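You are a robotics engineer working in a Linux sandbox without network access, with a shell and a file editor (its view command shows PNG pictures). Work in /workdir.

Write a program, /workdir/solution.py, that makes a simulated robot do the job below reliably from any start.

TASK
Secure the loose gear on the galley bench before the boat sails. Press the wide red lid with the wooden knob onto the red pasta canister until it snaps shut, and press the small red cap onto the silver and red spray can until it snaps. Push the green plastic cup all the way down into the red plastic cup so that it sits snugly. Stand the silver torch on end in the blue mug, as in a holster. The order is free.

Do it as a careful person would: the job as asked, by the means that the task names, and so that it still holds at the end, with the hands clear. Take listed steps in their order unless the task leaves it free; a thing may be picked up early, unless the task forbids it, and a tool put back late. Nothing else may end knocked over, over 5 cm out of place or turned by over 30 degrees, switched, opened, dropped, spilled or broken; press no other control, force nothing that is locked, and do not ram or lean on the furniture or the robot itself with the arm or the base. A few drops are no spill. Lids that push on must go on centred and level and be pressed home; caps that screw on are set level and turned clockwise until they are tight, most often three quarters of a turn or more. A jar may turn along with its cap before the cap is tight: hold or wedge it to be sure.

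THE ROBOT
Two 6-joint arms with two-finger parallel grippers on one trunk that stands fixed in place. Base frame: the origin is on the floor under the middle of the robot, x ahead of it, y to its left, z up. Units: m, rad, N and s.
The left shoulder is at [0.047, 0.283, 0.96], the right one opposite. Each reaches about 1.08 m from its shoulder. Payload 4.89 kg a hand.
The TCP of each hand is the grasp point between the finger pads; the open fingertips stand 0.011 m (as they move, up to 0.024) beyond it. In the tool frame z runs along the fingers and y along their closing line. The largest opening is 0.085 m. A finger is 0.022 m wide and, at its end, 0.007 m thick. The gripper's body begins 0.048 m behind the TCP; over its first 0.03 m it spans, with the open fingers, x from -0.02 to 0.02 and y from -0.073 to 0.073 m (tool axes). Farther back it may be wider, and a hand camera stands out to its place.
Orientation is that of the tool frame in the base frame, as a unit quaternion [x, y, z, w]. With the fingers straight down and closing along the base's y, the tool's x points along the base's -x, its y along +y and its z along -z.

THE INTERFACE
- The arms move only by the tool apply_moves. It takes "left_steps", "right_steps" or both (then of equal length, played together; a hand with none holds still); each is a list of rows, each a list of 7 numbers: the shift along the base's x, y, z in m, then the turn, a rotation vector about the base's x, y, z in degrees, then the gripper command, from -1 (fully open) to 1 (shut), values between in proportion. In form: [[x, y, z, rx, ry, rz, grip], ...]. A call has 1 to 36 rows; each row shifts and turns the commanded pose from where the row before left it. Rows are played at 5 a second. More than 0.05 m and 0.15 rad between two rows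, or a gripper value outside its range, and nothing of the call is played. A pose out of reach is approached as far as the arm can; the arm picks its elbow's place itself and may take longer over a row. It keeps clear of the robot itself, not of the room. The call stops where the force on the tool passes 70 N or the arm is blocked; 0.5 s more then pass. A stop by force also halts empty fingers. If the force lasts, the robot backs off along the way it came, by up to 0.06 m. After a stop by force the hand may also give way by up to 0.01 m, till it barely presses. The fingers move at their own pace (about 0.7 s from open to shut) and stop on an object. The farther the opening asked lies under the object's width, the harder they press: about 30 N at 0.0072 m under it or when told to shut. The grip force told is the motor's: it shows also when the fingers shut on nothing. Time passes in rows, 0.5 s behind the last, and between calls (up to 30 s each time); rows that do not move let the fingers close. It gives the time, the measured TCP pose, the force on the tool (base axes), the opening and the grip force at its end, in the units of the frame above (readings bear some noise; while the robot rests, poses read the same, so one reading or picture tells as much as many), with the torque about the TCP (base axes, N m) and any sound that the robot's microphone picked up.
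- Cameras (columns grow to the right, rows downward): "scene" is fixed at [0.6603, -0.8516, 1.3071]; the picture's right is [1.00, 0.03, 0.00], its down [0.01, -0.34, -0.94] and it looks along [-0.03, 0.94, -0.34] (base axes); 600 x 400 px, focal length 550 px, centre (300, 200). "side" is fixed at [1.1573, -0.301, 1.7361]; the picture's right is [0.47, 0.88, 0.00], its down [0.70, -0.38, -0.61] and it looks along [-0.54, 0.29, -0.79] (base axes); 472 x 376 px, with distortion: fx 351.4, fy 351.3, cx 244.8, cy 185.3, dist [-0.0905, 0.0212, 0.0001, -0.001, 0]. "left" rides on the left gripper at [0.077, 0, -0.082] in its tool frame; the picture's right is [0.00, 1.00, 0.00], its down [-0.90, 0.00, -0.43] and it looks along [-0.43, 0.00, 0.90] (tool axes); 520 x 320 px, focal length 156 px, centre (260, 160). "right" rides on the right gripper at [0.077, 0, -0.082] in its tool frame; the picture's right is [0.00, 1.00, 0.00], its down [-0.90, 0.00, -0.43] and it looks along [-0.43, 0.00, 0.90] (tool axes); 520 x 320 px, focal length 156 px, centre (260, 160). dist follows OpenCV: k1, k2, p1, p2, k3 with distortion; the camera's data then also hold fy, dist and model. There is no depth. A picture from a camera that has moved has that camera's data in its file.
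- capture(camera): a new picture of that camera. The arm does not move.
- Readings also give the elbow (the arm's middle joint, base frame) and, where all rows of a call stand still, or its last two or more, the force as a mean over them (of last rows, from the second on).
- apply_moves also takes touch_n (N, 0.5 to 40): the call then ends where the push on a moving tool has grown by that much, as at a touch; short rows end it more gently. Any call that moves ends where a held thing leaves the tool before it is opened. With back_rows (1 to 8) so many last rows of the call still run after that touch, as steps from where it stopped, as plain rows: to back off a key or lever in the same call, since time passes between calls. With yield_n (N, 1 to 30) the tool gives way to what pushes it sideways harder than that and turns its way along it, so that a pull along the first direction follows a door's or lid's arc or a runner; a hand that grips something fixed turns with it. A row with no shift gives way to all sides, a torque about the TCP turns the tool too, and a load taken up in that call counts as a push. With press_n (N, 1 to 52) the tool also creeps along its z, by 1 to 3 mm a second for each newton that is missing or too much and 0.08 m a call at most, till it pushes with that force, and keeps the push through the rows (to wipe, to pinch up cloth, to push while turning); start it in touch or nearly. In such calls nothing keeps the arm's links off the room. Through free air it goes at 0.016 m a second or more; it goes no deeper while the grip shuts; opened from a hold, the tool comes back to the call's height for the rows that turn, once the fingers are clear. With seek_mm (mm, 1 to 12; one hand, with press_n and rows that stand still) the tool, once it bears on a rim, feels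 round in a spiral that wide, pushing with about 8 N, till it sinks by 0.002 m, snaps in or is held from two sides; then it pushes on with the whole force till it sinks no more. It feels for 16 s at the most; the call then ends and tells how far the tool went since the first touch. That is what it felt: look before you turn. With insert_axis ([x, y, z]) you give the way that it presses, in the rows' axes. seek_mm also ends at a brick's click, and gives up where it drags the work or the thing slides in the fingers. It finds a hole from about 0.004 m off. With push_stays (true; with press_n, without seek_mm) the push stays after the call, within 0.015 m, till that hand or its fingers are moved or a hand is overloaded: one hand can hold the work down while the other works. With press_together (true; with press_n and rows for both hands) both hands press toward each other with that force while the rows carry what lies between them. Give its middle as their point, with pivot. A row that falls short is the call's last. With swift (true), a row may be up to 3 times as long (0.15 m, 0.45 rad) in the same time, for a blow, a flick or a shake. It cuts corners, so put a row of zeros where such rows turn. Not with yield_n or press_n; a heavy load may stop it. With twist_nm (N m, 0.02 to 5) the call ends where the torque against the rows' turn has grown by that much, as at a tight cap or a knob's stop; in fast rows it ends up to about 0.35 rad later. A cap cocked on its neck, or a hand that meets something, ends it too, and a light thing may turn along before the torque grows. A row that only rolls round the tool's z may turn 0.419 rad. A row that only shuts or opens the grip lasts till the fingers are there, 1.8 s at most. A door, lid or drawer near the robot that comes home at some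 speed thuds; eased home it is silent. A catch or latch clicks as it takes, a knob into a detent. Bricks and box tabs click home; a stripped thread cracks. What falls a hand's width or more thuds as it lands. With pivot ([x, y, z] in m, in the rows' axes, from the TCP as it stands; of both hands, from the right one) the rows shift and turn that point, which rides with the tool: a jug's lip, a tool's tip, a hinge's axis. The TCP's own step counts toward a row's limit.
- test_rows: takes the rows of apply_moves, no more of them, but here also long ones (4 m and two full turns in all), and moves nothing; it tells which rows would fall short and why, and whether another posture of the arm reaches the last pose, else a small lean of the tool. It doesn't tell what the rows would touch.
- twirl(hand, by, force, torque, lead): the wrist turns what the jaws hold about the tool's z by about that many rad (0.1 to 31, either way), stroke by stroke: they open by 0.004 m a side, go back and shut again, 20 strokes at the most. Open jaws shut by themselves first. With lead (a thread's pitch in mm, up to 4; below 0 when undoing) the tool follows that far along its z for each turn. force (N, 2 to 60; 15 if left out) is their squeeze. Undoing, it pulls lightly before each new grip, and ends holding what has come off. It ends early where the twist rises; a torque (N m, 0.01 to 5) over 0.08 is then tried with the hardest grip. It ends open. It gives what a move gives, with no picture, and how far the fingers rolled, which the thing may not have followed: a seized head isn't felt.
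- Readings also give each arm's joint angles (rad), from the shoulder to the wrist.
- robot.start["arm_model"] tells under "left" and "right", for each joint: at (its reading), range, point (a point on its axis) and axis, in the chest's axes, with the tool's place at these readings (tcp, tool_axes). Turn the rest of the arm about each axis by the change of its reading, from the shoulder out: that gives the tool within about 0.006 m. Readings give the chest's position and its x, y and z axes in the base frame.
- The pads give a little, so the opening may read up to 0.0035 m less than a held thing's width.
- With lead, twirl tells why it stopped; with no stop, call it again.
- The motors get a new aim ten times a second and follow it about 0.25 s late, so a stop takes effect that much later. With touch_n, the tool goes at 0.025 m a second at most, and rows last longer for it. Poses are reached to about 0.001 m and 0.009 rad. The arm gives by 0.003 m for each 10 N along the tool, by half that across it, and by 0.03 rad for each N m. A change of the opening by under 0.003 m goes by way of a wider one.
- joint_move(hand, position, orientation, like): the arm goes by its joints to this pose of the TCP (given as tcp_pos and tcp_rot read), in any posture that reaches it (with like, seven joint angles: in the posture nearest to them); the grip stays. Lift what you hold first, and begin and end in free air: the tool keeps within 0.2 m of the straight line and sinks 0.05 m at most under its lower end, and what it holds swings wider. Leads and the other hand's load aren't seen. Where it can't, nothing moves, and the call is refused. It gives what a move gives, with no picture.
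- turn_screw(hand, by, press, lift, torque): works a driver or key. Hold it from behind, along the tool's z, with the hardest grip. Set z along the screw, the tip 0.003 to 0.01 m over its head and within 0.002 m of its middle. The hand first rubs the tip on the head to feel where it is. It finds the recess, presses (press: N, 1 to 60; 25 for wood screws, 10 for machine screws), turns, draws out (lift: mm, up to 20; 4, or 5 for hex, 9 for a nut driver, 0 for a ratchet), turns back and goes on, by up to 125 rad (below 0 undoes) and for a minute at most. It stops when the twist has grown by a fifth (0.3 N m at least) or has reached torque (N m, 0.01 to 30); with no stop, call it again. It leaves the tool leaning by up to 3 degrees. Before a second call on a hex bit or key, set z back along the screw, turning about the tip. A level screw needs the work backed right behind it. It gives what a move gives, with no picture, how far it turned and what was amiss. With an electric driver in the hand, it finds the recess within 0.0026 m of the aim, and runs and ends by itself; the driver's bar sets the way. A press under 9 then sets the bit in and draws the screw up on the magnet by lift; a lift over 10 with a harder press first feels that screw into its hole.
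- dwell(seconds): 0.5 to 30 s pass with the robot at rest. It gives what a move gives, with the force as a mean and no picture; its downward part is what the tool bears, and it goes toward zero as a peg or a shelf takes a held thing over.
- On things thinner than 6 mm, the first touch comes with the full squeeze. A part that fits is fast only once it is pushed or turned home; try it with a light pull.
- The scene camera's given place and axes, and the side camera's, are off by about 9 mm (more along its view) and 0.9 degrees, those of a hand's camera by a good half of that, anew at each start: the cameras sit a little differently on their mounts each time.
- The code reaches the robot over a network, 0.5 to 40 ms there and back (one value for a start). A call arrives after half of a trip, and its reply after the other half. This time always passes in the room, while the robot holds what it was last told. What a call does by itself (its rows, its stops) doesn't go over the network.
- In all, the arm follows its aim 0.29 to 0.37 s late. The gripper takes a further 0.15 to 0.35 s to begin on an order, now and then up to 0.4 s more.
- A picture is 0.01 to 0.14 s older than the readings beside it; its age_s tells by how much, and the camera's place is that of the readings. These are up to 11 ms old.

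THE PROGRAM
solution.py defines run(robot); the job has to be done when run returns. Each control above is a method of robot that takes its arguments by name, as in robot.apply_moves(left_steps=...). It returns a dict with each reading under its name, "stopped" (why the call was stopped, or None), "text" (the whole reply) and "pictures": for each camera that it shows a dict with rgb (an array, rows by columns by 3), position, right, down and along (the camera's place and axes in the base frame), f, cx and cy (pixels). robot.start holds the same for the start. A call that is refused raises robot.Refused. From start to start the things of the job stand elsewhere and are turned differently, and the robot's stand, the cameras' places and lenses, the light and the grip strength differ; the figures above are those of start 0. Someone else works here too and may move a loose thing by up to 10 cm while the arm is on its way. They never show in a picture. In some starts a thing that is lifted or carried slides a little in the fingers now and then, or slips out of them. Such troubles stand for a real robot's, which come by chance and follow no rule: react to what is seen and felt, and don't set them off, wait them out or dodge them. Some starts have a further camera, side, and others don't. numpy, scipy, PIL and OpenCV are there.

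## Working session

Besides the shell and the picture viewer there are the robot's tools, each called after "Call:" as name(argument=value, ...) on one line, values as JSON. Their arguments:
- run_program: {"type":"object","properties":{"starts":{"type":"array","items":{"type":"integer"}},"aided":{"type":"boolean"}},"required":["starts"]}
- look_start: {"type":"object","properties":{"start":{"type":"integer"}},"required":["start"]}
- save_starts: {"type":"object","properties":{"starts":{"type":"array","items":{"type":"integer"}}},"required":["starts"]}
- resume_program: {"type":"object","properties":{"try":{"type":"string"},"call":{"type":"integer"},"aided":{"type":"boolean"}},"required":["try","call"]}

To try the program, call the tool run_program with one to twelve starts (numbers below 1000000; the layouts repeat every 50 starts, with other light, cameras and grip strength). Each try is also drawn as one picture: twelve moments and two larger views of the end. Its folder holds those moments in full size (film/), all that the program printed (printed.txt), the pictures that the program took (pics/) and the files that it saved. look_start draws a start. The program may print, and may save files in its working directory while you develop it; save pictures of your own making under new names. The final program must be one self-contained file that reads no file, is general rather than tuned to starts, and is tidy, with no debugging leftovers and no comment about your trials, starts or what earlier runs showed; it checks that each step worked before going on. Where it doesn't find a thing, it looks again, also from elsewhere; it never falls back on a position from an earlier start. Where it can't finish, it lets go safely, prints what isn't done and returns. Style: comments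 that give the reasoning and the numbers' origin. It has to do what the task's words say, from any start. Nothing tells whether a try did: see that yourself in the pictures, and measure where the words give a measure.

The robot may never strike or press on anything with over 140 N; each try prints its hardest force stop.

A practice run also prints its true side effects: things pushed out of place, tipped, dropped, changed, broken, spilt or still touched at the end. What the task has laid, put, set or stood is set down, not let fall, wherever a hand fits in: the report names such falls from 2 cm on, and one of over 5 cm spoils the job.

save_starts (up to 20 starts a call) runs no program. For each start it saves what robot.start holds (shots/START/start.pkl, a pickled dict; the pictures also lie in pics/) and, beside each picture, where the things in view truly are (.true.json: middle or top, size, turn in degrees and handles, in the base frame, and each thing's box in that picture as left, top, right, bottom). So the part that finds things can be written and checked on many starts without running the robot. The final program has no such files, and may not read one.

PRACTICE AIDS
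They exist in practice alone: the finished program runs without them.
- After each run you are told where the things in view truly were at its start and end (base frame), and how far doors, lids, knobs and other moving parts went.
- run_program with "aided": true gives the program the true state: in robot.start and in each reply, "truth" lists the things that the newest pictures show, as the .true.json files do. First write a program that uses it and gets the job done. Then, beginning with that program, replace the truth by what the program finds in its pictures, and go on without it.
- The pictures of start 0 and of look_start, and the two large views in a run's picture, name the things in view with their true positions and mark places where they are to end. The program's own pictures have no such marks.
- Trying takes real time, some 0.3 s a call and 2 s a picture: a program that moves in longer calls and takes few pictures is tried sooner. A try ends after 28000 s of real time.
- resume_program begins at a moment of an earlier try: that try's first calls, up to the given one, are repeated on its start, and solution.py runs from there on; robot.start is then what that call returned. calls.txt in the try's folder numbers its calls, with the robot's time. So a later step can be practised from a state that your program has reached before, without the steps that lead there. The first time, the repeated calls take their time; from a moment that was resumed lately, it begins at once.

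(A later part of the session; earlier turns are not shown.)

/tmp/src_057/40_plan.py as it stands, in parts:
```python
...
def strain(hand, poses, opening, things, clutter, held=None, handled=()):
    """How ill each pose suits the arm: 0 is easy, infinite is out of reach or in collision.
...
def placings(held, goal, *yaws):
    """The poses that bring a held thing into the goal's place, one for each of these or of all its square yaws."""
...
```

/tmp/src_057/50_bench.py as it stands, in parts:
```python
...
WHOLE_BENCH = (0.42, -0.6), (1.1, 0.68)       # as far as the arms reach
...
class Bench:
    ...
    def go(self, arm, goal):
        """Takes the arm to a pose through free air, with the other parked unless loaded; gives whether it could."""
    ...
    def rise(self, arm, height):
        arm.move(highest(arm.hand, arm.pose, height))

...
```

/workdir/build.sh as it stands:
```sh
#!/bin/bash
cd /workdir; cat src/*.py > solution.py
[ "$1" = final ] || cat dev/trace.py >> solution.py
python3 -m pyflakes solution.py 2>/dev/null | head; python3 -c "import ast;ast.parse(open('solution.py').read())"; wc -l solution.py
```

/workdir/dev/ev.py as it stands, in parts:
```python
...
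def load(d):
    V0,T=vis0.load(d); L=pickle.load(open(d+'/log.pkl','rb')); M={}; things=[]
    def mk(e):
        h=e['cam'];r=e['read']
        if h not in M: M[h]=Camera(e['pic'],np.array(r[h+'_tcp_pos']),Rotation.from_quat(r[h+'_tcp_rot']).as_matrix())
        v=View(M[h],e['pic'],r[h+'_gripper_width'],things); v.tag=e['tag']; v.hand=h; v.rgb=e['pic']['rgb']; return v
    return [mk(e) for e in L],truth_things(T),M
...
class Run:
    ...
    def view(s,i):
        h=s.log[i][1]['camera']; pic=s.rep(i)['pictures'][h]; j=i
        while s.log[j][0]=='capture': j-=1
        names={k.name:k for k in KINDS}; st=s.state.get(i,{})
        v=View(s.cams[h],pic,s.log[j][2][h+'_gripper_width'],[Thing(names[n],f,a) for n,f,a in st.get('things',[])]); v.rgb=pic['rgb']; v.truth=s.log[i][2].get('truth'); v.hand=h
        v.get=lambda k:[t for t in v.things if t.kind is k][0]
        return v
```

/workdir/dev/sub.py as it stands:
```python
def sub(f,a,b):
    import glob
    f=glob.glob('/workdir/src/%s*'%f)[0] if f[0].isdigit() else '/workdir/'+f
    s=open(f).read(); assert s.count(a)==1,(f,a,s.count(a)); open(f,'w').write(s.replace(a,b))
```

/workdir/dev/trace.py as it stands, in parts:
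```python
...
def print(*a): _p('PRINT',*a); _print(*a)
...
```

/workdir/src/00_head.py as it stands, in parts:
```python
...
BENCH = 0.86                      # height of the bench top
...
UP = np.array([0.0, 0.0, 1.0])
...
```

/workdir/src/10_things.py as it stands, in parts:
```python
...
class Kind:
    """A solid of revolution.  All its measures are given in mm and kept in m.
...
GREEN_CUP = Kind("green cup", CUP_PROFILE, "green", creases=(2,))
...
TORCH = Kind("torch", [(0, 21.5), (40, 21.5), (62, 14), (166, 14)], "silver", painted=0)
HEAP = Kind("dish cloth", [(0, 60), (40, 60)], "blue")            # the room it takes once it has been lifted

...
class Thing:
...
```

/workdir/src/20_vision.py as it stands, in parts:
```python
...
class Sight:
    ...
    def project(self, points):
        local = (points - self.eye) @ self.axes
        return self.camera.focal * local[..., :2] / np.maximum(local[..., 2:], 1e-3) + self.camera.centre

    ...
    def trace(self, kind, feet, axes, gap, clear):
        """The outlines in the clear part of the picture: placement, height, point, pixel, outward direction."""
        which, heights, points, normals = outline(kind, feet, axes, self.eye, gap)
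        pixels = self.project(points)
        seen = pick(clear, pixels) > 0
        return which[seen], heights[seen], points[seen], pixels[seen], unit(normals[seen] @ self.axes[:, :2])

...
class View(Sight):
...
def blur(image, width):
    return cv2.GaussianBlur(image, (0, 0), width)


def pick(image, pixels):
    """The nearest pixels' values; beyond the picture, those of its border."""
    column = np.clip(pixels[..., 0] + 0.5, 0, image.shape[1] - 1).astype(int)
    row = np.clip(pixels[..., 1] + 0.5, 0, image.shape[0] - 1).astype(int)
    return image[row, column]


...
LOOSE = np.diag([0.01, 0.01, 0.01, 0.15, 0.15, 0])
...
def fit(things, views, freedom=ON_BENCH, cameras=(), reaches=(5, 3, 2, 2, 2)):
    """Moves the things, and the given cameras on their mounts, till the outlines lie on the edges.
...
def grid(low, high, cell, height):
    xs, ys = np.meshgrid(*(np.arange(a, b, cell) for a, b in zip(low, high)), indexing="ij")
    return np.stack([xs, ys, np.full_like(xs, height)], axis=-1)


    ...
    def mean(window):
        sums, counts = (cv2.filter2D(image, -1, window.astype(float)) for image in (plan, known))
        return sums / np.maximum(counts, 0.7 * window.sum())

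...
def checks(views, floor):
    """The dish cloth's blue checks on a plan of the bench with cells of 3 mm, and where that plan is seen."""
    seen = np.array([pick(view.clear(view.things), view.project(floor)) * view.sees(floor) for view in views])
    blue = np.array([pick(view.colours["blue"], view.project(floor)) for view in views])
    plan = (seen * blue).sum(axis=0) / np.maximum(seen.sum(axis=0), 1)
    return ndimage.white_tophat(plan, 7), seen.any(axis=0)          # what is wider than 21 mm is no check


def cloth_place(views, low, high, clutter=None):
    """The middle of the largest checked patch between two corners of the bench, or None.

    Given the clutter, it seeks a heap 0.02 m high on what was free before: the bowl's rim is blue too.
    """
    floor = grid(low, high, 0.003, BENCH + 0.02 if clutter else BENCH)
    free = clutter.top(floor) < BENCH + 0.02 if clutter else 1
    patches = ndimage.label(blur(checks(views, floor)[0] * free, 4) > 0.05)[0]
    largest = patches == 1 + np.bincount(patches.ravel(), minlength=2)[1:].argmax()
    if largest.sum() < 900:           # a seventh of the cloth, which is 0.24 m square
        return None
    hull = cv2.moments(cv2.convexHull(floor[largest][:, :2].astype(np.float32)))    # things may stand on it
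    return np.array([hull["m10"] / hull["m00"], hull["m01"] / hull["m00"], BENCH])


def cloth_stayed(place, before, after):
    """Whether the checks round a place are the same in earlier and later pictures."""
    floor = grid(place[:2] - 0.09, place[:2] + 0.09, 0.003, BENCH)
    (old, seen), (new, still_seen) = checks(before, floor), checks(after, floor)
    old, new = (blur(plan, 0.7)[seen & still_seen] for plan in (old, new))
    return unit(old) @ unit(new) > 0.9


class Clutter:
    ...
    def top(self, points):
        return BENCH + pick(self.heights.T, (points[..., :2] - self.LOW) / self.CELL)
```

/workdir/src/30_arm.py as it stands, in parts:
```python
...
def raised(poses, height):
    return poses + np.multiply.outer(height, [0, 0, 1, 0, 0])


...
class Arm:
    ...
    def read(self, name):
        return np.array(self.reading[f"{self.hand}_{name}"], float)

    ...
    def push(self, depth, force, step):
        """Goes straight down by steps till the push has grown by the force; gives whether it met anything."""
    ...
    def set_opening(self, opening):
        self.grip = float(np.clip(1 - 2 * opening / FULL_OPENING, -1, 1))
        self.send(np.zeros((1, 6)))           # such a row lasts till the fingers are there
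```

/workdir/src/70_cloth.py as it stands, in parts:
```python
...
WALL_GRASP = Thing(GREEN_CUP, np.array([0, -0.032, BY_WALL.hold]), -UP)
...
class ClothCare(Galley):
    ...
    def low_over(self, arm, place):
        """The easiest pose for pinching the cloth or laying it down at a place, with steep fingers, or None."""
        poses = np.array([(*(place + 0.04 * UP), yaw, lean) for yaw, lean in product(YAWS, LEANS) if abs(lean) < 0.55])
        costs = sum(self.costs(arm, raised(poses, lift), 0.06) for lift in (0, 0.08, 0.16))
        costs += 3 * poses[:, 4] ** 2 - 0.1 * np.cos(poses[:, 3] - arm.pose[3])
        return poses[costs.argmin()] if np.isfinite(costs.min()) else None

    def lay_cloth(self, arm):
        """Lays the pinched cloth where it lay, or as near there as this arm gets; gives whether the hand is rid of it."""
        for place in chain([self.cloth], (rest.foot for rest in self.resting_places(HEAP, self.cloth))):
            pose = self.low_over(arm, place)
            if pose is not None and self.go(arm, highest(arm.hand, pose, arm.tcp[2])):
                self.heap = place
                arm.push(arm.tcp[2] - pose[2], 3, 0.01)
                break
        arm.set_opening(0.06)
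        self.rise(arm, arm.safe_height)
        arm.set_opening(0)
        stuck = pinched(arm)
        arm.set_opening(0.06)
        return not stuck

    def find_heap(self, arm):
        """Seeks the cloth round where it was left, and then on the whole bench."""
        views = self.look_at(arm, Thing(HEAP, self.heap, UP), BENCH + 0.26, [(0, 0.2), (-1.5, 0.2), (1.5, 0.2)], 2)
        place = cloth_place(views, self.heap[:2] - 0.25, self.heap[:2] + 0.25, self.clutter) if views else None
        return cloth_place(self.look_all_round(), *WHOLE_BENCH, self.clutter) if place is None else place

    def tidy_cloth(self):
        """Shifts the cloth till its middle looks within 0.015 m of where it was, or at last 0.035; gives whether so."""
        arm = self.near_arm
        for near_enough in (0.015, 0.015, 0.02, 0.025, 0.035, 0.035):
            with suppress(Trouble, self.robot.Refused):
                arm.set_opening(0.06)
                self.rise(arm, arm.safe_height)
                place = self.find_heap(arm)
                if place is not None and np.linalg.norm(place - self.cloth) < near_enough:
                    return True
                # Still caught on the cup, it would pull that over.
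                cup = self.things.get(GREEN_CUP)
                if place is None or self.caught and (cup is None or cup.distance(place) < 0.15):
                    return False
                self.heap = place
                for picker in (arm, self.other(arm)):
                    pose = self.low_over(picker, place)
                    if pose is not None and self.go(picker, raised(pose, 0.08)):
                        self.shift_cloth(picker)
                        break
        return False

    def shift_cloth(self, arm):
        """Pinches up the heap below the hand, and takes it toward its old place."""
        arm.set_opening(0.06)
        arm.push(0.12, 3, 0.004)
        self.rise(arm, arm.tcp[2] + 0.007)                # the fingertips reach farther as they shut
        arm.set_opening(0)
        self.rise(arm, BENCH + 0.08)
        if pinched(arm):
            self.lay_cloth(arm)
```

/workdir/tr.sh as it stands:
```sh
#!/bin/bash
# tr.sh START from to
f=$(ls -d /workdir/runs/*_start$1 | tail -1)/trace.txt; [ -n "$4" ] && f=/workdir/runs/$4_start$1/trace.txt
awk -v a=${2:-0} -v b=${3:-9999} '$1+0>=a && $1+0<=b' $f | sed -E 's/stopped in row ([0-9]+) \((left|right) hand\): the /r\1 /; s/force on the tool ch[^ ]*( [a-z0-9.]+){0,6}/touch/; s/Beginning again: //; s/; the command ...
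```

```bash
cd /workdir; rm /tmp/heaps.pkl.bak 2>/dev/null; cat > /tmp/hp2.py <<'E'
exec(open('/workdir/dev/ev.py').read())
ims=[]
for d in ('073_start222','073_start249'):
    R=Run(d); caps=[i for i,e in enumerate(R.log) if e[0]=='capture' and i<=22]
    t0=[t for e in R.log for t in e[2].get('truth') or [] if t['name']=='dish cloth'][0]; c=np.array(t0['centre'])
    floor=grid(c[:2]-.16,c[:2]+.16,0.001,BENCH)
    vs=sorted([R.view(i) for i in caps],key=lambda v:np.linalg.norm(v.eye-c))[:2]
    for v in vs:
        im=np.ascontiguousarray(pick(v.rgb,v.project(floor))[...,::-1])
        for k in t0['corners']:
            i=np.unravel_index(np.linalg.norm(floor[...,:2]-k[:2],axis=-1).argmin(),floor.shape[:2]); cv2.circle(im,(int(i[1]),int(i[0])),3,(0,0,255),-1)
        ims.append(im)
print(floor[0,0],floor[0,-1],floor[-1,0])
cv2.imwrite('/workdir/v/c.png',np.hstack([i[:319,:319] for i in ims]))
E
python3 /tmp/hp2.py
```

```text
[0.73  0.071 0.86 ] [0.73 0.39 0.86] [1.05  0.071 0.86 ]
```

View /workdir/v/c.png

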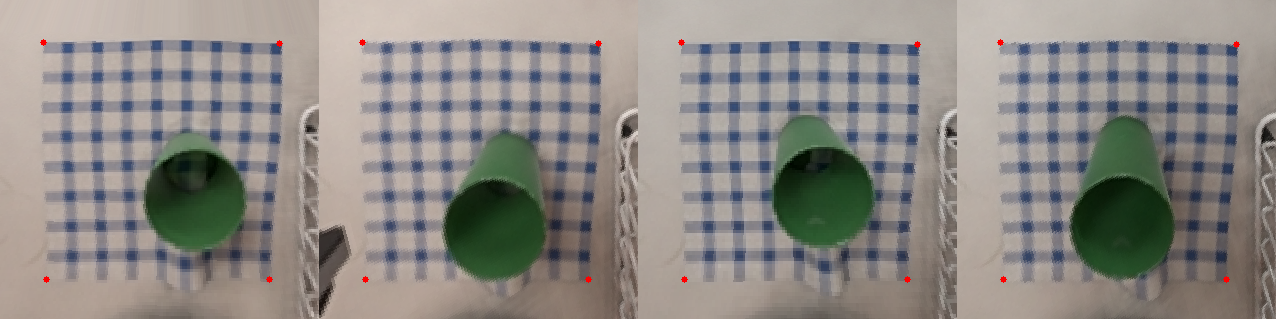

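```bash
cd /workdir; cat > /tmp/e.py <<'E'
exec(open('/workdir/dev/sub.py').read())
s=open('/workdir/src/20_vision.py').read()
a=s.index('def cloth_place'); b=s.index('def cloth_stayed')
s=s[:a]+'''def cloth_place(views, low, high, clutter=None):
    """The middle of the largest checked patch between two corners of the bench, or None.

    Given the clutter, it seeks a low heap, not wholly on what stood there before: the bowl's rim is blue too.
    """
    floor = grid(low, high, 0.003, BENCH + 0.012 if clutter else BENCH)
    patches = ndimage.label(blur(checks(views, floor)[0], 4) > 0.05)[0]
    sizes = np.bincount(patches.ravel(), minlength=2)
    if clutter:
        sizes *= np.bincount(patches.ravel(), (clutter.top(floor) < BENCH + 0.02).ravel(), minlength=2) > 0.25 * sizes
    if sizes[1:].max() < 900:         # a seventh of the cloth, which is 0.24 m square
        return None
    patch = floor[patches == 1 + sizes[1:].argmax()][:, :2]
    if clutter:
        return np.append(patch.mean(axis=0), BENCH)
    # Things may stand on the spread cloth, and its far and right edges are half a check short of dark ones.
    hull = cv2.moments(cv2.convexHull(patch.astype(np.float32)))
    return np.array([hull["m10"] / hull["m00"] + 0.007, hull["m01"] / hull["m00"] - 0.007, BENCH])


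'''+s[b:]
open('/workdir/src/20_vision.py','w').write(s)
sub('10','HEAP = Kind("dish cloth", [(0, 60), (40, 60)], "blue")            # the room it takes once it has been lifted','HEAP = Kind("dish cloth", [(0, 45), (40, 45)], "blue")            # the bulk of it, once it has been lifted')
sub('70','''"""Lays the pinched cloth where it lay, or as near there as this arm gets; gives whether the hand is rid of it."""''','''"""Lays the pinched cloth where it lay, or as near as this arm gets; gives whether the hand is rid of it."""''')
sub('70','''                    pose = self.low_over(picker, place)
                    if pose is not None and self.go(picker, raised(pose, 0.08)):
                        self.shift_cloth(picker)
                        break
''','''                    pose = self.low_over(picker, place)
                    if pose is not None and self.go(picker, raised(pose, 0.08)):
                        self.shift_cloth(picker)
                        break
                else:
                    return False
''')
sub('70','''                arm.set_opening(0.06)
                self.rise(arm, arm.safe_height)
                place = self.find_heap(arm)''','''                for each in self.arms:
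                    each.set_opening(0.06)
                    self.rise(each, each.safe_height)
                place = self.find_heap(arm)''')
sub('70','''        arm.set_opening(0.06)
        arm.push(0.12, 3, 0.004)''','''        arm.push(0.12, 3, 0.004)''')
E
python3 /tmp/e.py; cat > /tmp/hp3.py <<'E'
exec(open('/workdir/dev/ev.py').read())
cases=pickle.load(open('/tmp/heaps.pkl','rb'))
for d,n,vs,cl,home,tr in cases:
    c=cloth_place(vs,*( (tr[:2]-0.22,tr[:2]+0.27) if len(vs)<3 else WHOLE_BENCH),cl)
    print(d[:3],d[-3:],n,c is not None and ((c-tr)[:2]*1000).round(),end=' | ')
E
python3 /tmp/hp3.py; ./build.sh; grep -n "ClothCare" dev/trace.py | head -3
```

```text
070 207 308 False | 070 207 329 False | 070 207 345 False | 070 207 366 False | 070 224 341 [-2. -2.] | 070 224 356 [ 2. -4.] | 070 244 303 [-0. -8.] | 070 244 318 [ 2. -6.] | 071 207 215 [-7. -3.] | 071 207 230 [-9. -5.] | 071 237 455 [  6. -19.] | 071 242 188 [-3. 13.] | 071 242 205 [-2. 13.] | 071 242 222 [-4. 14.] | 071 242 239 [-3. 12.] | 071 242 256 [-2. 12.] | 071 244 222 False | 071 244 243 [-14.  -4.] | 071 244 259 [-4.  2.] | 071 244 274 [-6. -3.] | 071 249 350 [-10. -59.] | 071 249 371 [20. 20.] | 071 249 387 [ 43. -17.] | 071 249 402 [ 38. -15.] | 071 249 418 [ 35. -19.] | 071 249 433 [-10. -21.] | 073 200 249 [-7. -9.] | 073 200 267 [-8. -9.] | 073 200 285 [-12.  -9.] | 073 200 303 [-11.   2.] | 073 200 324 [-8.  3.] | 073 212 177 [ 0. -5.] | 073 212 195 [-11.   1.] | 073 212 213 [-0.  1.] | 073 212 234 [ 3. -0.] | 073 222 197 [ 12. -10.] | 073 237 189 [-11.   9.] | 073 237 207 [ 4. 12.] | 073 237 228 [ 1. 10.] | 073 242 213 [ 3. 15.] | 073 242 249 [10.  1.] | 073 242 285 [ 6. -2.] | 073 242 321 [ 6. -3.] | 073 242 357 [8. 5.] | 073 242 393 [5. 4.] | 073 249 193 [ -2. -14.] | 073 249 211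 [12. -1.] | 073 249 229 [14.  2.] | 073 249 250 [14.  3.] | 1810 solution.py
37:    f=getattr(ClothCare,name)
40:    setattr(ClothCare,name,g)
67:    f=getattr(ClothCare,name)
```

Call:
run_program(starts=[250,257,262,274,292,294], aided=true)

```text
start 250: the program ran to its end; ended at 524 s after 225 calls; force stops 0; side effects: none; picture: runs/074_start250/film.png
truly, at the start (base frame, m): canister middle [0.853, -0.199, 0.927], turned -9.0 degrees; penetrating oil can middle [0.6, 0.385, 0.941], turned -158.0 degrees; plastic cup middle [0.903, 0.277, 0.911], turned 22.0 degrees; spare beaker top [0.833, 0.044, 0.864], turned 85.0 degrees; torch middle [0.666, 0.154, 0.882], turned -22.0 degrees; mug blue top [0.601, -0.149, 0.864], turned 109.0 degrees; enamel mug middle [0.596, -0.135, 0.9], turned 109.0 degrees
truly, at the end (base frame, m): canister middle [0.854, -0.199, 0.927], turned -9.0 degrees; penetrating oil can middle [0.599, 0.385, 0.941], turned -158.0 degrees; plastic cup middle [0.833, 0.043, 0.954], turned 159.0 degrees; spare beaker top [0.833, 0.042, 0.864], turned 85.0 degrees; torch middle [0.603, -0.153, 0.946], turned 120.0 degrees; mug blue top [0.601, -0.149, 0.864], turned 109.0 degrees; plastic cup middle [0.833, 0.042, 0.91], turned 85.0 degrees; dish cloth middle [0.955, 0.234, 0.872]; lid middle [0.599, 0.385, 1.013], turned -90.0 degrees; lid middle [0.854, -0.199, 1.003], turned 170.0 degrees; cereal bowl middle [1.0, -0.06, 0.894], turned -90.0 degrees; enamel mug middle [0.596, -0.135, 0.9], turned 109.0 degrees; dish brush middle [0.835, 0.52, 0.88], turned -88.0 degrees
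truly, parts that move: top drawer unit drawer slides from 0 (shut) to 475 (open) mm: 0 at the start, 0 to 0 on the way, 0 at the end; spray bottle trigger turns from 0 (shut) to 20 (open) degrees: -0 at the start, -0 to -0 on the way, -0 at the end; kitchen scale tare button slides from 0 (shut) to 2 (open) mm: -0 at the start, -0 to -0 on the way, -0 at the end
Beginning again: the right hand lost its hold.
Beginning again: the dish cloth has caught on the green cup.

start 257: the program ran to its end; ended at 867 s after 352 calls; force stops 0; side effects: dish cloth was pushed out of place; picture: runs/074_start257/film.png
truly, at the start (base frame, m): canister middle [0.812, -0.264, 0.927], turned 96.0 degrees; penetrating oil can middle [0.552, 0.179, 0.941], turned -129.0 degrees; plastic cup middle [0.907, 0.169, 0.911], turned -100.0 degrees; spare beaker top [0.701, -0.112, 0.864], turned 137.0 degrees; torch middle [0.496, 0.014, 0.882], turned -104.0 degrees; mug blue top [0.526, -0.232, 0.864], turned 176.0 degrees; enamel mug middle [0.511, -0.231, 0.9], turned 176.0 degrees; plastic cup middle [0.701, -0.112, 0.91], turned 137.0 degrees; lid middle [0.59, -0.41, 0.882], turned -90.0 degrees; lid middle [0.61, 0.33, 0.883], turned -90.0 degrees; dish brush middle [0.735, 0.47, 0.88], turned -88.0 degrees
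truly, at the end (base frame, m): canister middle [0.813, -0.266, 0.927], turned 97.0 degrees; penetrating oil can middle [0.552, 0.18, 0.941], turned -129.0 degrees; plastic cup middle [0.915, 0.199, 0.923], turned -22.0 degrees; spare beaker top [0.701, -0.112, 0.864], turned 137.0 degrees; torch middle [0.526, -0.235, 0.946], turned 109.0 degrees; mug blue top [0.526, -0.232, 0.864], turned 176.0 degrees; dish cloth middle [0.909, 0.202, 0.869]; lid middle [0.552, 0.18, 1.013], turned -117.0 degrees; dish brush middle [0.735, 0.47, 0.88], turned -88.0 degrees; dish rack middle [0.985, 0.465, 0.923], turned 0.0 degrees; side plate middle [1.087, 0.19, 0.87], turned -90.0 degrees; top drawer unit drawer middle [0.689, 0.405, 0.743], slid to 0.0 (shut 0.0, open 0.475); plastic cup middle [0.701, -0.112, 0.91], turned 137.0 degrees; cereal bowl middle [0.9, -0.11, 0.894], turned -90.0 degrees
truly, parts that move: top drawer unit drawer slides from 0 (shut) to 475 (open) mm: 0 at the start, 0 to 0 on the way, 0 at the end; spray bottle trigger turns from 0 (shut) to 20 (open) degrees: -0 at the start, -0 to -0 on the way, -0 at the end; kitchen scale tare button slides from 0 (shut) to 2 (open) mm: -0 at the start, -0 to -0 on the way, -0 at the end; second drawer unit drawer slides from 0 (shut) to 475 (open) mm: 0 at the start, 0 to 0 on the way, 0 at the end; third drawer unit drawer slides from 0 (shut) to 475 (open) mm: 0 at the start, 0 to 0 on the way, 0 at the end; pan locker door turns from 0 (shut) to 108 (open) degrees: 0 at the start, 0 to 0 on the way, 0 at the end
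Beginning again: the left hand lost its hold.
Beginning again: the dish cloth has caught on the green cup.
Beginning again: the green cup is not where it was.
Beginning again: the green cup is not where it was.
Beginning again: the green cup is not where it was.
Beginning again: the dish cloth has caught on the green cup.
Beginning again: the green cup is not where it was.
Beginning again: no grasp brings the green cup to the red cup.
Beginning again: no grasp brings the green cup to the red cup.
Beginning again: no grasp brings the green cup to the red cup.
Beginning again: no grasp brings the green cup to the red cup.
Not done: push the green cup into the red cup.
Not done: put the dish cloth, which came up with the green cup, back in its place.

start 262: the program ran to its end; ended at 618 s after 285 calls; force stops 0; side effects: none; picture: runs/074_start262/film.png
truly, at the start (base frame, m): canister middle [0.953, -0.273, 0.927], turned -114.0 degrees; penetrating oil can middle [0.763, 0.211, 0.941], turned -7.0 degrees; plastic cup middle [0.904, 0.285, 0.911], turned 71.0 degrees; spare beaker top [0.803, -0.181, 0.864], turned -177.0 degrees; torch middle [0.63, 0.166, 0.882], turned 103.0 degrees; mug blue top [0.657, -0.112, 0.864], turned 16.0 degrees; lid middle [0.71, 0.38, 0.883], turned -90.0 degrees
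truly, at the end (base frame, m): canister middle [0.953, -0.273, 0.927], turned -114.0 degrees; penetrating oil can middle [0.763, 0.211, 0.941], turned -7.0 degrees; plastic cup middle [0.803, -0.181, 0.954], turned -157.0 degrees; spare beaker top [0.803, -0.181, 0.864], turned -177.0 degrees; torch middle [0.652, -0.105, 0.946], turned -83.0 degrees; mug blue top [0.657, -0.112, 0.864], turned 16.0 degrees; lid middle [0.763, 0.211, 1.013], turned -100.0 degrees; dish cloth middle [0.958, 0.236, 0.875]; dish brush middle [0.835, 0.52, 0.88], turned -88.0 degrees; dish rack middle [1.085, 0.515, 0.923], turned 0.0 degrees; side plate middle [1.187, 0.24, 0.87], turned -90.0 degrees; cereal bowl middle [1.0, -0.06, 0.894], turned -90.0 degrees; top drawer unit drawer middle [0.789, 0.455, 0.743], slid to 0.0 (shut 0.0, open 0.475)
truly, parts that move: top drawer unit drawer slides from 0 (shut) to 475 (open) mm: 0 at the start, 0 to 0 on the way, 0 at the end; spray bottle trigger turns from 0 (shut) to 20 (open) degrees: -0 at the start, -0 to -0 on the way, -0 at the end; kitchen scale tare button slides from 0 (shut) to 2 (open) mm: -0 at the start, -0 to -0 on the way, -0 at the end; pan locker door turns from 0 (shut) to 108 (open) degrees: 0 at the start, 0 to 0 on the way, 0 at the end
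Beginning again: the torch has slipped out of the fingers.
Beginning again: the left hand lost its hold.
Beginning again: the left hand lost its hold.
Beginning again: the left arm was stopped: stopped in row 5 (left hand): the force on the tool changed by as much as was asked; the commanded pose now lies on the row's line, as far along as the tool got.
Beginning again: the dish cloth has caught on the green cup.

start 274: the program ran to its end; ended at 570 s after 253 calls; force stops 0; side effects: none; picture: runs/074_start274/film.png
truly, at the start (base frame, m): canister middle [0.733, -0.22, 0.927], turned -108.0 degrees; penetrating oil can middle [0.541, 0.155, 0.941], turned -93.0 degrees; plastic cup middle [0.865, 0.201, 0.911], turned -39.0 degrees; spare beaker top [0.719, -0.046, 0.864], turned 158.0 degrees; torch middle [0.53, 0.007, 0.882], turned -89.0 degrees; mug blue top [0.551, -0.207, 0.864], turned -95.0 degrees; enamel mug middle [0.55, -0.222, 0.9], turned -95.0 degrees; lid middle [0.61, 0.33, 0.883], turned -90.0 degrees; lid middle [0.59, -0.41, 0.882], turned -90.0 degrees; dish brush middle [0.735, 0.47, 0.88], turned -88.0 degrees; plastic cup middle [0.719, -0.046, 0.91], turned 158.0 degrees; dish cloth middle [0.84, 0.181, 0.862]
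truly, at the end (base frame, m): canister middle [0.73, -0.219, 0.927], turned -108.0 degrees; penetrating oil can middle [0.541, 0.154, 0.941], turned -92.0 degrees; plastic cup middle [0.721, -0.044, 0.954], turned 155.0 degrees; spare beaker top [0.721, -0.044, 0.864], turned 158.0 degrees; torch middle [0.549, -0.207, 0.946], turned -21.0 degrees; mug blue top [0.551, -0.207, 0.864], turned -95.0 degrees; dish cloth middle [0.849, 0.181, 0.875]; lid middle [0.541, 0.154, 1.013], turned -111.0 degrees; dish brush middle [0.735, 0.47, 0.88], turned -88.0 degrees; dish rack middle [0.985, 0.465, 0.923], turned 0.0 degrees; plastic cup middle [0.721, -0.044, 0.91], turned 158.0 degrees; side plate middle [1.087, 0.19, 0.87], turned -90.0 degrees; top drawer unit drawer middle [0.689, 0.405, 0.743], slid to 0.0 (shut 0.0, open 0.475); cereal bowl middle [0.9, -0.11, 0.894], turned -90.0 degrees
truly, parts that move: spray bottle trigger turns from 0 (shut) to 20 (open) degrees: -0 at the start, -0 to -0 on the way, -0 at the end; kitchen scale tare button slides from 0 (shut) to 2 (open) mm: -0 at the start, -0 to -0 on the way, -0 at the end; pan locker door turns from 0 (shut) to 108 (open) degrees: 0 at the start, 0 to 0 on the way, 0 at the end; top drawer unit drawer slides from 0 (shut) to 475 (open) mm: 0 at the start, 0 to 0 on the way, 0 at the end
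Beginning again: the canister lid met the pasta canister too early.
Beginning again: the dish cloth has caught on the green cup.

start 292: the program ran to its end; ended at 465 s after 214 calls; force stops 0; side effects: none; picture: runs/074_start292/film.png
truly, at the start (base frame, m): canister middle [0.879, -0.226, 0.927], turned 71.0 degrees; penetrating oil can middle [0.703, 0.252, 0.941], turned 178.0 degrees; plastic cup middle [0.841, 0.255, 0.911], turned -56.0 degrees; spare beaker top [0.798, 0.044, 0.864], turned 86.0 degrees; torch middle [0.568, 0.125, 0.882], turned -161.0 degrees; mug blue top [0.685, -0.183, 0.864], turned -23.0 degrees; enamel mug middle [0.699, -0.189, 0.9], turned -23.0 degrees; lid middle [0.64, -0.36, 0.882], turned -90.0 degrees; lid middle [0.66, 0.38, 0.883], turned -90.0 degrees; plastic cup middle [0.798, 0.044, 0.91], turned 86.0 degrees
truly, at the end (base frame, m): canister middle [0.879, -0.226, 0.927], turned 71.0 degrees; penetrating oil can middle [0.704, 0.253, 0.941], turned 178.0 degrees; plastic cup middle [0.799, 0.045, 0.954], turned -170.0 degrees; spare beaker top [0.799, 0.045, 0.864], turned 86.0 degrees; torch middle [0.686, -0.181, 0.946], turned 9.0 degrees; mug blue top [0.685, -0.183, 0.864], turned -23.0 degrees; lid middle [0.704, 0.253, 1.013], turned -100.0 degrees; plastic cup middle [0.799, 0.045, 0.91], turned 86.0 degrees; dish cloth middle [0.881, 0.229, 0.875]; cereal bowl middle [0.95, -0.06, 0.894], turned -90.0 degrees; dish brush middle [0.785, 0.52, 0.88], turned -88.0 degrees; lid middle [0.879, -0.226, 1.003], turned -80.0 degrees; enamel mug middle [0.699, -0.189, 0.9], turned -23.0 degrees; teaspoon middle [1.045, -0.05, 0.867], turned -85.0 degrees; side plate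 middle [1.137, 0.24, 0.87], turned -90.0 degrees
truly, parts that move: top drawer unit drawer slides from 0 (shut) to 475 (open) mm: 0 at the start, 0 to 0 on the way, 0 at the end; spray bottle trigger turns from 0 (shut) to 20 (open) degrees: -0 at the start, -0 to -0 on the way, -0 at the end; kitchen scale tare button slides from 0 (shut) to 2 (open) mm: -0 at the start, -0 to -0 on the way, -0 at the end
Beginning again: the dish cloth has caught on the green cup.

start 294: the program ran to its end; ended at 516 s after 226 calls; force stops 0; side effects: none; picture: runs/074_start294/film.png
truly, at the start (base frame, m): canister middle [0.789, -0.22, 0.927], turned 144.0 degrees; penetrating oil can middle [0.563, 0.201, 0.941], turned 150.0 degrees; plastic cup middle [0.916, 0.229, 0.911], turned -151.0 degrees; spare beaker top [0.761, -0.053, 0.864], turned -178.0 degrees; torch middle [0.653, 0.003, 0.882], turned 92.0 degrees; mug blue top [0.563, -0.186, 0.864], turned 92.0 degrees; enamel mug middle [0.562, -0.171, 0.9], turned 92.0 degrees; plastic cup middle [0.761, -0.053, 0.91], turned -178.0 degrees; lid middle [0.64, -0.36, 0.882], turned -90.0 degrees
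truly, at the end (base frame, m): canister middle [0.789, -0.22, 0.927], turned 144.0 degrees; penetrating oil can middle [0.563, 0.201, 0.941], turned 150.0 degrees; plastic cup middle [0.76, -0.053, 0.956], turned 40.0 degrees; spare beaker top [0.76, -0.053, 0.864], turned -178.0 degrees; torch middle [0.564, -0.188, 0.946], turned 119.0 degrees; dish cloth middle [0.891, 0.227, 0.877]; dish brush middle [0.785, 0.52, 0.88], turned -88.0 degrees; lid middle [0.563, 0.201, 1.013], turned -111.0 degrees; dish rack middle [1.035, 0.515, 0.923], turned 0.0 degrees; top drawer unit drawer middle [0.739, 0.455, 0.743], slid to 0.0 (shut 0.0, open 0.475); side plate middle [1.137, 0.24, 0.87], turned -90.0 degrees; plastic cup middle [0.76, -0.053, 0.91], turned -178.0 degrees
truly, parts that move: top drawer unit drawer slides from 0 (shut) to 475 (open) mm: 0 at the start, 0 to 0 on the way, 0 at the end; spray bottle trigger turns from 0 (shut) to 20 (open) degrees: -0 at the start, -0 to -0 on the way, -0 at the end; kitchen scale tare button slides from 0 (shut) to 2 (open) mm: -0 at the start, -0 to -0 on the way, -0 at the end
Beginning again: the dish cloth has caught on the green cup.
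```

```bash
cd /workdir; for s in 250 257 262 274 292 294; do echo == $s; ./tr.sh $s 0 999 074 | grep -E "WALL|peeled|laid|cloth_place|TIDY|PRINT|Error" | cut -c1-220; done
```

```text
== 250
 22 55.4 cloth_place [940 231.4] true []
 82 192.1 PRINT the right hand lost its hold.
135 306.8 PRINT the dish cloth has caught on the green cup.
138 310.9 WALL left [871.4 282 918 ] [80 0]
157 379.7 peeled True [522.8 95.4 1576.5] w [0.0056, 0.0015] f 32.9
164 399.7 laid True right [819.4 189.9 1050.8] [20 29.9]
204 479.8 cloth_place [813.3 179.7] true [822 182 871]
215 507.2 laid True left [939 230.7 1085.7] [0.1 15.2]
223 522.6 cloth_place [949 238.7] true [955 234 872]
223 522.6 TIDY True
== 257
 22 57.2 cloth_place [839 182.3] true []
 62 149.7 PRINT the left hand lost its hold.
157 326.9 PRINT the dish cloth has caught on the green cup.
167 343.0 WALL left [869.9 200.9 918 ] [70 0]
172 353.6 PRINT the green cup is not where it was.
206 447.0 PRINT the green cup is not where it was.
213 461.4 WALL left [875.5 198.4 918 ] [70 0]
220 475.9 PRINT the green cup is not where it was.
260 578.5 PRINT the dish cloth has caught on the green cup.
271 607.7 WALL left [869.9 179.1 918 ] [110 0]
275 624.1 PRINT the green cup is not where it was.
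326 763.2 PRINT no grasp brings the green cup to the red cup.
329 784.2 PRINT no grasp brings the green cup to the red cup.
332 802.8 PRINT no grasp brings the green cup to the red cup.
335 821.6 PRINT no grasp brings the green cup to the red cup.
341 843.1 PRINT Not done: push the green cup into the red cup.
350 865.3 cloth_place [874.9 201.3] true [909 202 869]
350 865.3 TIDY False
350 865.3 PRINT Not done: put the dish cloth, which came up with the green cup, back in its place.
== 262
 22 55.9 cloth_place [941.2 230.4] true []
 84 181.6 PRINT the torch has slipped out of the fingers.
107 230.2 PRINT the left hand lost its hold.
130 275.6 PRINT the left hand lost its hold.
173 357.1 PRINT the left arm was stopped: r5 touch
191 386.4 PRINT the dish cloth has caught on the green cup.
194 390.7 WALL left [873.5 291.1 918 ] [80 0]
214 458.0 peeled True [525.6 94.4 1529.4] w [0.0052, 0.0022] f 23.5
221 479.9 laid True right [859.6 108.9 1074.3] [59.8 30.2]
266 579.6 cloth_place [836.8 132.4] true [843 139 876]
277 609.4 laid True left [941.4 230.2 1039.2] [30.2 15.2]
283 616.0 cloth_place [953.3 237 ] true [958 236 875]
283 616.0 TIDY True
== 274
 22 57.5 cloth_place [834.8 180.4] true []
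 52 139.5 PRINT the lid met the canister too early.
173 371.8 PRINT the dish cloth has caught on the green cup.
176 376.1 WALL left [840 219.7 918 ] [50 0]
195 441.4 peeled True [526.1 95.4 1526.3] w [0.0055, 0.0028] f 22.0
202 462.2 laid True right [833.5 180.5 1048.2] [39.9 29.8]
251 567.8 cloth_place [842.3 181.8] true [849 181 875]
251 567.8 TIDY True
== 292
 22 56.4 cloth_place [891 230.9] true []
117 238.8 PRINT the dish cloth has caught on the green cup.
120 243.0 WALL left [817.2 234.4 918 ] [130 0]
141 318.1 peeled True [522.4 91.4 1543.7] w [0.0049, 0.002] f 33.3
148 339.1 laid True right [820.6 191.8 1061.8] [50.2 30.1]
193 422.6 cloth_place [821.9 215.4] true [808 219 874]
204 451.6 laid True left [890.6 229.6 1084.4] [30.1 7.5]
212 462.7 cloth_place [891 223.9] true [881 229 875]
212 462.7 TIDY True
== 294
 22 59.8 cloth_place [889.4 230.8] true []
131 287.1 PRINT the dish cloth has caught on the green cup.
134 291.4 WALL left [885.1 235.3 918 ] [80 0]
153 359.2 peeled True [525.9 92.1 1522.2] w [0.0053, 0.0027] f 40.9
160 380.4 laid True right [818.8 190.5 1062.7] [29.9 29.7]
205 475.7 cloth_place [830.1 213 ] true [830 211 876]
216 503.3 laid True left [888.9 231 1107.2] [-30.1 7.3]
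224 514.5 cloth_place [887.8 229 ] true [891 227 877]
224 514.5 TIDY True
```

```bash
cd /workdir; ./tr.sh 257 140 280 074 | cut -c1-200; python3 - <<'E'
import pickle
L=pickle.load(open('/workdir/runs/074_start257/log.pkl','rb'))[0]
print([i for i,e in enumerate(L) if e[0]=='capture' and 145<i<225])
E
```

```text
144 303.2 target blue mug at [524 -232 899] err [-1.9 -0.1 35 ] tilt 0.0/None 0.45 0.45 0.45
144 303.2 inspect torch at [524 -230 946] err [-2.2 5.3 -0.1] tilt 0.4/93 [-0 -0 1] 0.47
144 303.2 covering 1.00
144 303.2 inspect True [-0.1 2.9 -1.1]
144 303.2 TAKE green cup left [907.5 169.8 952 ] [350 15]
148 315.2 confirm green cup at [906 170 910] err [-0.5 0.6 -1 ] tilt 0.0/0 n 145 sup 0.94
150 318.7 confirm green cup at [906 170 910] err [-0.8 0.6 -1 ] tilt 0.0/0 n 161 sup 0.91
152 321.6 confirm green cup at [906 170 910] err [-1.1 0.7 -1 ] tilt 0.0/0 n 144 sup 0.85
156 326.9 load green cup at [906 170 935] err [-1 1.3 -1 ] tilt 0.2/1 held [23.1 -0 88.2] seen [0.1 -0.2 -2 ] 1.00 [] w 0.0732
157 326.9 PRINT the dish cloth has caught on the green cup.
160 331.7 SETDOWN [900 190 910] [0 0 1]
162 334.3 load green cup at [899 189 971] err [-0.2 0.8 0.2] tilt 0.1/1 held [23.1 -0 88.2] seen [1.4 -0.1 -0.8] 0.97 [] w 0.0732
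164 336.6 load green cup at [900 191 935] err [0.6 1 1 ] tilt 0.3/1 held [23.1 -0 88.2] seen [1.8 -0.5 -0.6] 0.97 [] w 0.0732
165 340.0 move left 2.5 z 0.9578 F [0.2, 0.1, 1.9] w 0.0732 r14 touch
165 340.0 letgo [900.5 191.5 957.8] [-9.9 14.8] foot-goal [0.7 1.7 6.6] f 42.5
167 343.0 WALL left [869.9 200.9 918 ] [70 0]
170 350.3 confirm green cup at [902 189 910] err [-2.9 2.4 -8 ] tilt 0.0/6 n 126 sup 0.44
172 353.6 PRINT the green cup is not where it was.
179 369.7 find green cup at [904 188 910] err [-0.5 0.5 -8 ] tilt 0.0/6 [0 0 1] 0.34
200 425.7 find green cup at [909 187 910] err [4.4 -0.1 -8 ] tilt 0.0/6 [0 0 1] 0.45
200 425.7 find green cup at [927 184 892] err [21.7 -3.4 -25.6] tilt 85.4/6 [1 -0.3 0.1] 0.36
200 425.7 find green cup at [933 181 892] err [27.8 -6 -25.6] tilt 85.4/6 [1 -0.3 0.1] 0.35
200 425.7 TAKE green cup left [909.4 186.9 952 ] [350 15]
204 443.6 confirm green cup at [913 186 910] err [8 -1.5 -8 ] tilt 0.0/6 n 147 sup 0.42
206 447.0 PRINT the green cup is not where it was.
213 461.4 find green cup at [906 187 910] err [0.6 0.4 -8 ] tilt 0.0/6 [0 0 1] 0.35
213 461.4 WALL left [875.5 198.4 918 ] [70 0]
216 468.2 confirm green cup at [911 186 910] err [6.4 -0.8 -8 ] tilt 0.0/6 n 128 sup 0.53
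218 471.6 confirm green cup at [912 186 910] err [6.9 -1.1 -8 ] tilt 0.0/6 n 131 sup 0.51
220 475.9 PRINT the green cup is not where it was.
248 547.2 find green cup at [917 172 910] err [5 -4.1 -6 ] tilt 0.0/17 [0 0 1] 0.45
248 547.2 find green cup at [932 161 892] err [20.4 -15.2 -23.6] tilt 85.4/17 [0.7 -0.7 0.1] 0.48
248 547.2 find green cup at [938 156 892] err [25.8 -20.5 -23.6] tilt 85.4/17 [0.7 -0.7 0.1] 0.41
248 547.2 find green cup at [930 163 892] err [17.7 -12.7 -23.6] tilt 85.4/17 [0.7 -0.7 0.1] 0.50
248 547.2 find green cup at [910 184 892] err [-1.6 7.8 -23.6] tilt 85.4/17 [0.7 -0.7 0.1] 0.34
248 547.2 TAKE green cup left [917 171.9 952 ] [130 -22.5]
252 567.1 confirm green cup at [918 166 910] err [6.3 -9.5 -6 ] tilt 0.0/17 n 76 sup 0.91
254 570.5 confirm green cup at [919 166 910] err [6.6 -10.1 -6 ] tilt 0.0/17 n 76 sup 0.69
256 573.3 confirm green cup at [919 166 910] err [6.8 -10.4 -6 ] tilt 0.0/17 n 62 sup 0.59
260 578.5 load green cup at [906 181 947] err [-6.3 5.9 5.6] tilt 31.8/17 held [-72.1 -0.5 49.8] seen [0 0 -0] 0.67 [0.34 0.67] w 0.072
260 578.5 PRINT the dish cloth has caught on the green cup.
263 583.2 SETDOWN [900 190 910] [0 0 1]
266 599.1 load green cup at [903 190 970] err [-10.5 -7.8 -0.8] tilt 0.6/17 held [-72.1 -0.5 49.8] seen [2.1 -1 1 ] 1.00 [] w 0.0717
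268 601.4 load green cup at [899 191 934] err [-9.9 -7.3 -1.1] tilt 0.1/17 held [-72.1 -0.5 49.8] seen [1.8 -1.1 1.3] 1.00 [] w 0.0717
269 604.7 move left 2.5 z 0.9572 F [1.5, 0.0, 2.2] w 0.0717 r14 touch
269 604.7 letgo [900.5 190.6 957.2] [-150 -54.4] foot-goal [-1.2 0.6 9.6] f 41.7
271 607.7 WALL left [869.9 179.1 918 ] [110 0]
275 624.1 PRINT the green cup is not where it was.
[148, 150, 152, 156, 157, 162, 164, 170, 172, 177, 179, 181, 183, 185, 187, 189, 192, 194, 196, 198, 200, 204, 206, 211, 213, 216, 218, 220]
```

```bash
cd /workdir; cat > /tmp/w.py <<'E'
exec(open('/workdir/dev/ev.py').read())
for p in [(0.906,0.170),(0.903,0.277),(0.916,0.229),(0.93,0.17),(0.9,0.1)]:
    poses=placings(WALL_GRASP,Thing(GREEN_CUP,np.array([*p,BENCH]),UP))
    print(p,[ (l,int(np.isfinite(strain('left',raised(poses,l),0.02,[],None)).sum())) for l in (0,0.07,0.08,0.1,0.12,0.14)])
E
python3 /tmp/w.py; ./tr.sh 207 0 999 071 | grep -E "WALL|TAKE green|SETDOWN|PRINT"
```

```text
(0.906, 0.17) [(0, 20), (0.07, 15), (0.08, 14), (0.1, 11), (0.12, 6), (0.14, 0)]
(0.903, 0.277) [(0, 33), (0.07, 22), (0.08, 20), (0.1, 19), (0.12, 17), (0.14, 15)]
(0.916, 0.229) [(0, 23), (0.07, 17), (0.08, 16), (0.1, 13), (0.12, 9), (0.14, 3)]
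(0.93, 0.17) [(0, 14), (0.07, 4), (0.08, 0), (0.1, 0), (0.12, 0), (0.14, 0)]
(0.9, 0.1) [(0, 17), (0.07, 8), (0.08, 6), (0.1, 0), (0.12, 0), (0.14, 0)]
 87 191.4 SETDOWN [660 30 879] [0 1 -0.1]
123 256.9 TAKE green cup left [906.3 168.8 952 ] [350 15]
136 280.7 SETDOWN [900 190 910] [0 0 1]
143 292.8 PRINT the dish cloth has caught on the green cup.
146 297.1 WALL left [869.9 200.9 918 ] [70 0]
170 394.8 SETDOWN [700 30 910] [0 0 1]
180 418.4 TAKE green cup right [700 30 952] [30 0]
```

```bash
cd /workdir; cat > /tmp/w.py <<'E'
exec(open('/workdir/dev/ev.py').read())
import re
for d in ['074_start257','074_start250','074_start262','074_start274','074_start292','074_start294','071_start237']:
    R=Run(d); walls=[int(l.split()[0]) for l in open(glob.glob('/workdir/runs/'+d+'/trace.txt')[0]) if 'WALL' in l]
    for w in walls[:2]:
        caps=[i for i,e in enumerate(R.log) if e[0]=='capture' and w<i<w+9][:3]
        th=None; vs=[]
        for i in caps:
            v=R.view(i); th=th or v.get(GREEN_CUP); vs.append(v)
            tr=min([t for t in v.truth if t['name']=='plastic cup'],key=lambda t:np.linalg.norm(np.array(t['centre'])-th.middle))
            (a,sa),=fit([v.get(GREEN_CUP)],[v]); (b,sb),=fit([th],[v],LOOSE); (th,sc),=fit([b],vs,LOOSE,reaches=(3,2,2))
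            print(d[-3:],i,'tilt',tr.get('tilt'),'bench',(a.middle-tr['centre'])*1000,'%.2f'%sa,'loose',(th.middle-tr['centre'])*1000,'%.1f'%np.degrees(np.arccos(th.axis[2])),'%.2f %.2f'%(sb,sc))
E
python3 /tmp/w.py | sed -E 's/ +/ /g'
```

```text
257 170 tilt 6 bench [-2.7632 2.3989 -8. ] 0.42 loose [-1.0155 0.6177 0.0273] 6.8 0.92 0.94
257 172 tilt 6 bench [-1.5407 2.6374 -8. ] 0.37 loose [-1.2623 0.1803 1.1256] 6.5 0.98 0.96
257 216 tilt 6 bench [ 6.2358 0.8772 -8. ] 0.46 loose [-0.7395 0.7347 -0.498 ] 6.8 0.96 0.96
257 218 tilt 6 bench [ 7.4947 -0.671 -8. ] 0.48 loose [-0.9193 0.3513 0.5748] 6.4 0.97 0.97
257 220 tilt 6 bench [ 7.7104 2.7061 -4. ] 0.17 loose [-1.9553 4.1146 4.5468] 6.3 0.53 0.77
250 141 tilt 0 bench [ 0.185 0.8005 -1. ] 0.93 loose [-0.0878 0.7795 -1.1021] 0.9 0.98 0.98
250 143 tilt 0 bench [-0.165 0.3918 -1. ] 0.90 loose [-0.2214 0.674 -0.4217] 0.9 0.97 0.96
250 145 tilt 0 bench [-0.3095 0.2221 -1. ] 0.83 loose [-0.3918 0.0745 0.2012] 0.1 0.89 0.87
262 197 tilt 0 bench [ 0.7162 0.452 -1. ] 0.87 loose [ 0.318 0.6608 -1.2029] 1.0 0.94 0.95
262 199 tilt 0 bench [ 0.377 0.003 -1. ] 0.93 loose [ 0.3137 0.3167 -0.3271] 1.0 0.98 0.97
262 201 tilt 0 bench [ 0.4486 0.142 -1. ] 0.88 loose [0.3127 0.0797 0.2598] 0.7 0.95 0.95
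274 179 tilt 0 bench [-0.1302 -0.4273 -1. ] 0.95 loose [-0.1807 -0.4664 -0.962 ] 0.5 0.99 0.99
274 181 tilt 0 bench [-0.2226 -0.3888 -1. ] 0.95 loose [-0.3641 -0.432 -0.4589] 0.6 0.98 0.99
274 183 tilt 0 bench [-0.8265 -0.5951 -1. ] 0.84 loose [-0.6856 -0.5454 0.037 ] 0.6 0.91 0.96
292 124 tilt 0 bench [ 1.7477 1.9948 -1. ] 0.90 loose [ 1.6667 1.8355 -2.1718] 1.4 0.94 0.94
292 126 tilt 0 bench [ 1.7227 2.1294 -1. ] 0.86 loose [ 1.8357 1.393 -0.5438] 1.3 0.92 0.92
292 128 tilt 0 bench [ 1.6926 0.9536 -1. ] 0.83 loose [1.8533 1.1171 0.1928] 1.0 0.85 0.92
294 137 tilt 0 bench [-0.0735 0.9012 -1. ] 0.89 loose [-0.084 1.0695 -1.6334] 0.5 0.94 0.94
294 139 tilt 0 bench [-0.2848 0.6998 -1. ] 0.87 loose [-0.3823 0.7985 -0.634 ] 0.6 0.92 0.92
294 141 tilt 0 bench [-0.785 0.0752 -1. ] 0.82 loose [-0.5945 0.3122 -0.0342] 0.5 0.84 0.89
237 176 tilt 20 bench [20.5724 1.2024 -6. ] 0.29 loose [18.9356 1.1239 3.8548] 1.1 0.32 0.34Traceback (most recent call last):
  File "/tmp/w.py", line 11, in <module>
    (a,sa),=fit([v.get(GREEN_CUP)],[v]); (b,sb),=fit([th],[v],LOOSE); (th,sc),=fit([b],vs,LOOSE,reaches=(3,2,2))
                 ~~~~~^^^^^^^^^^^
  File "<string>", line 38, in <lambda>
IndexError: list index out of range
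```

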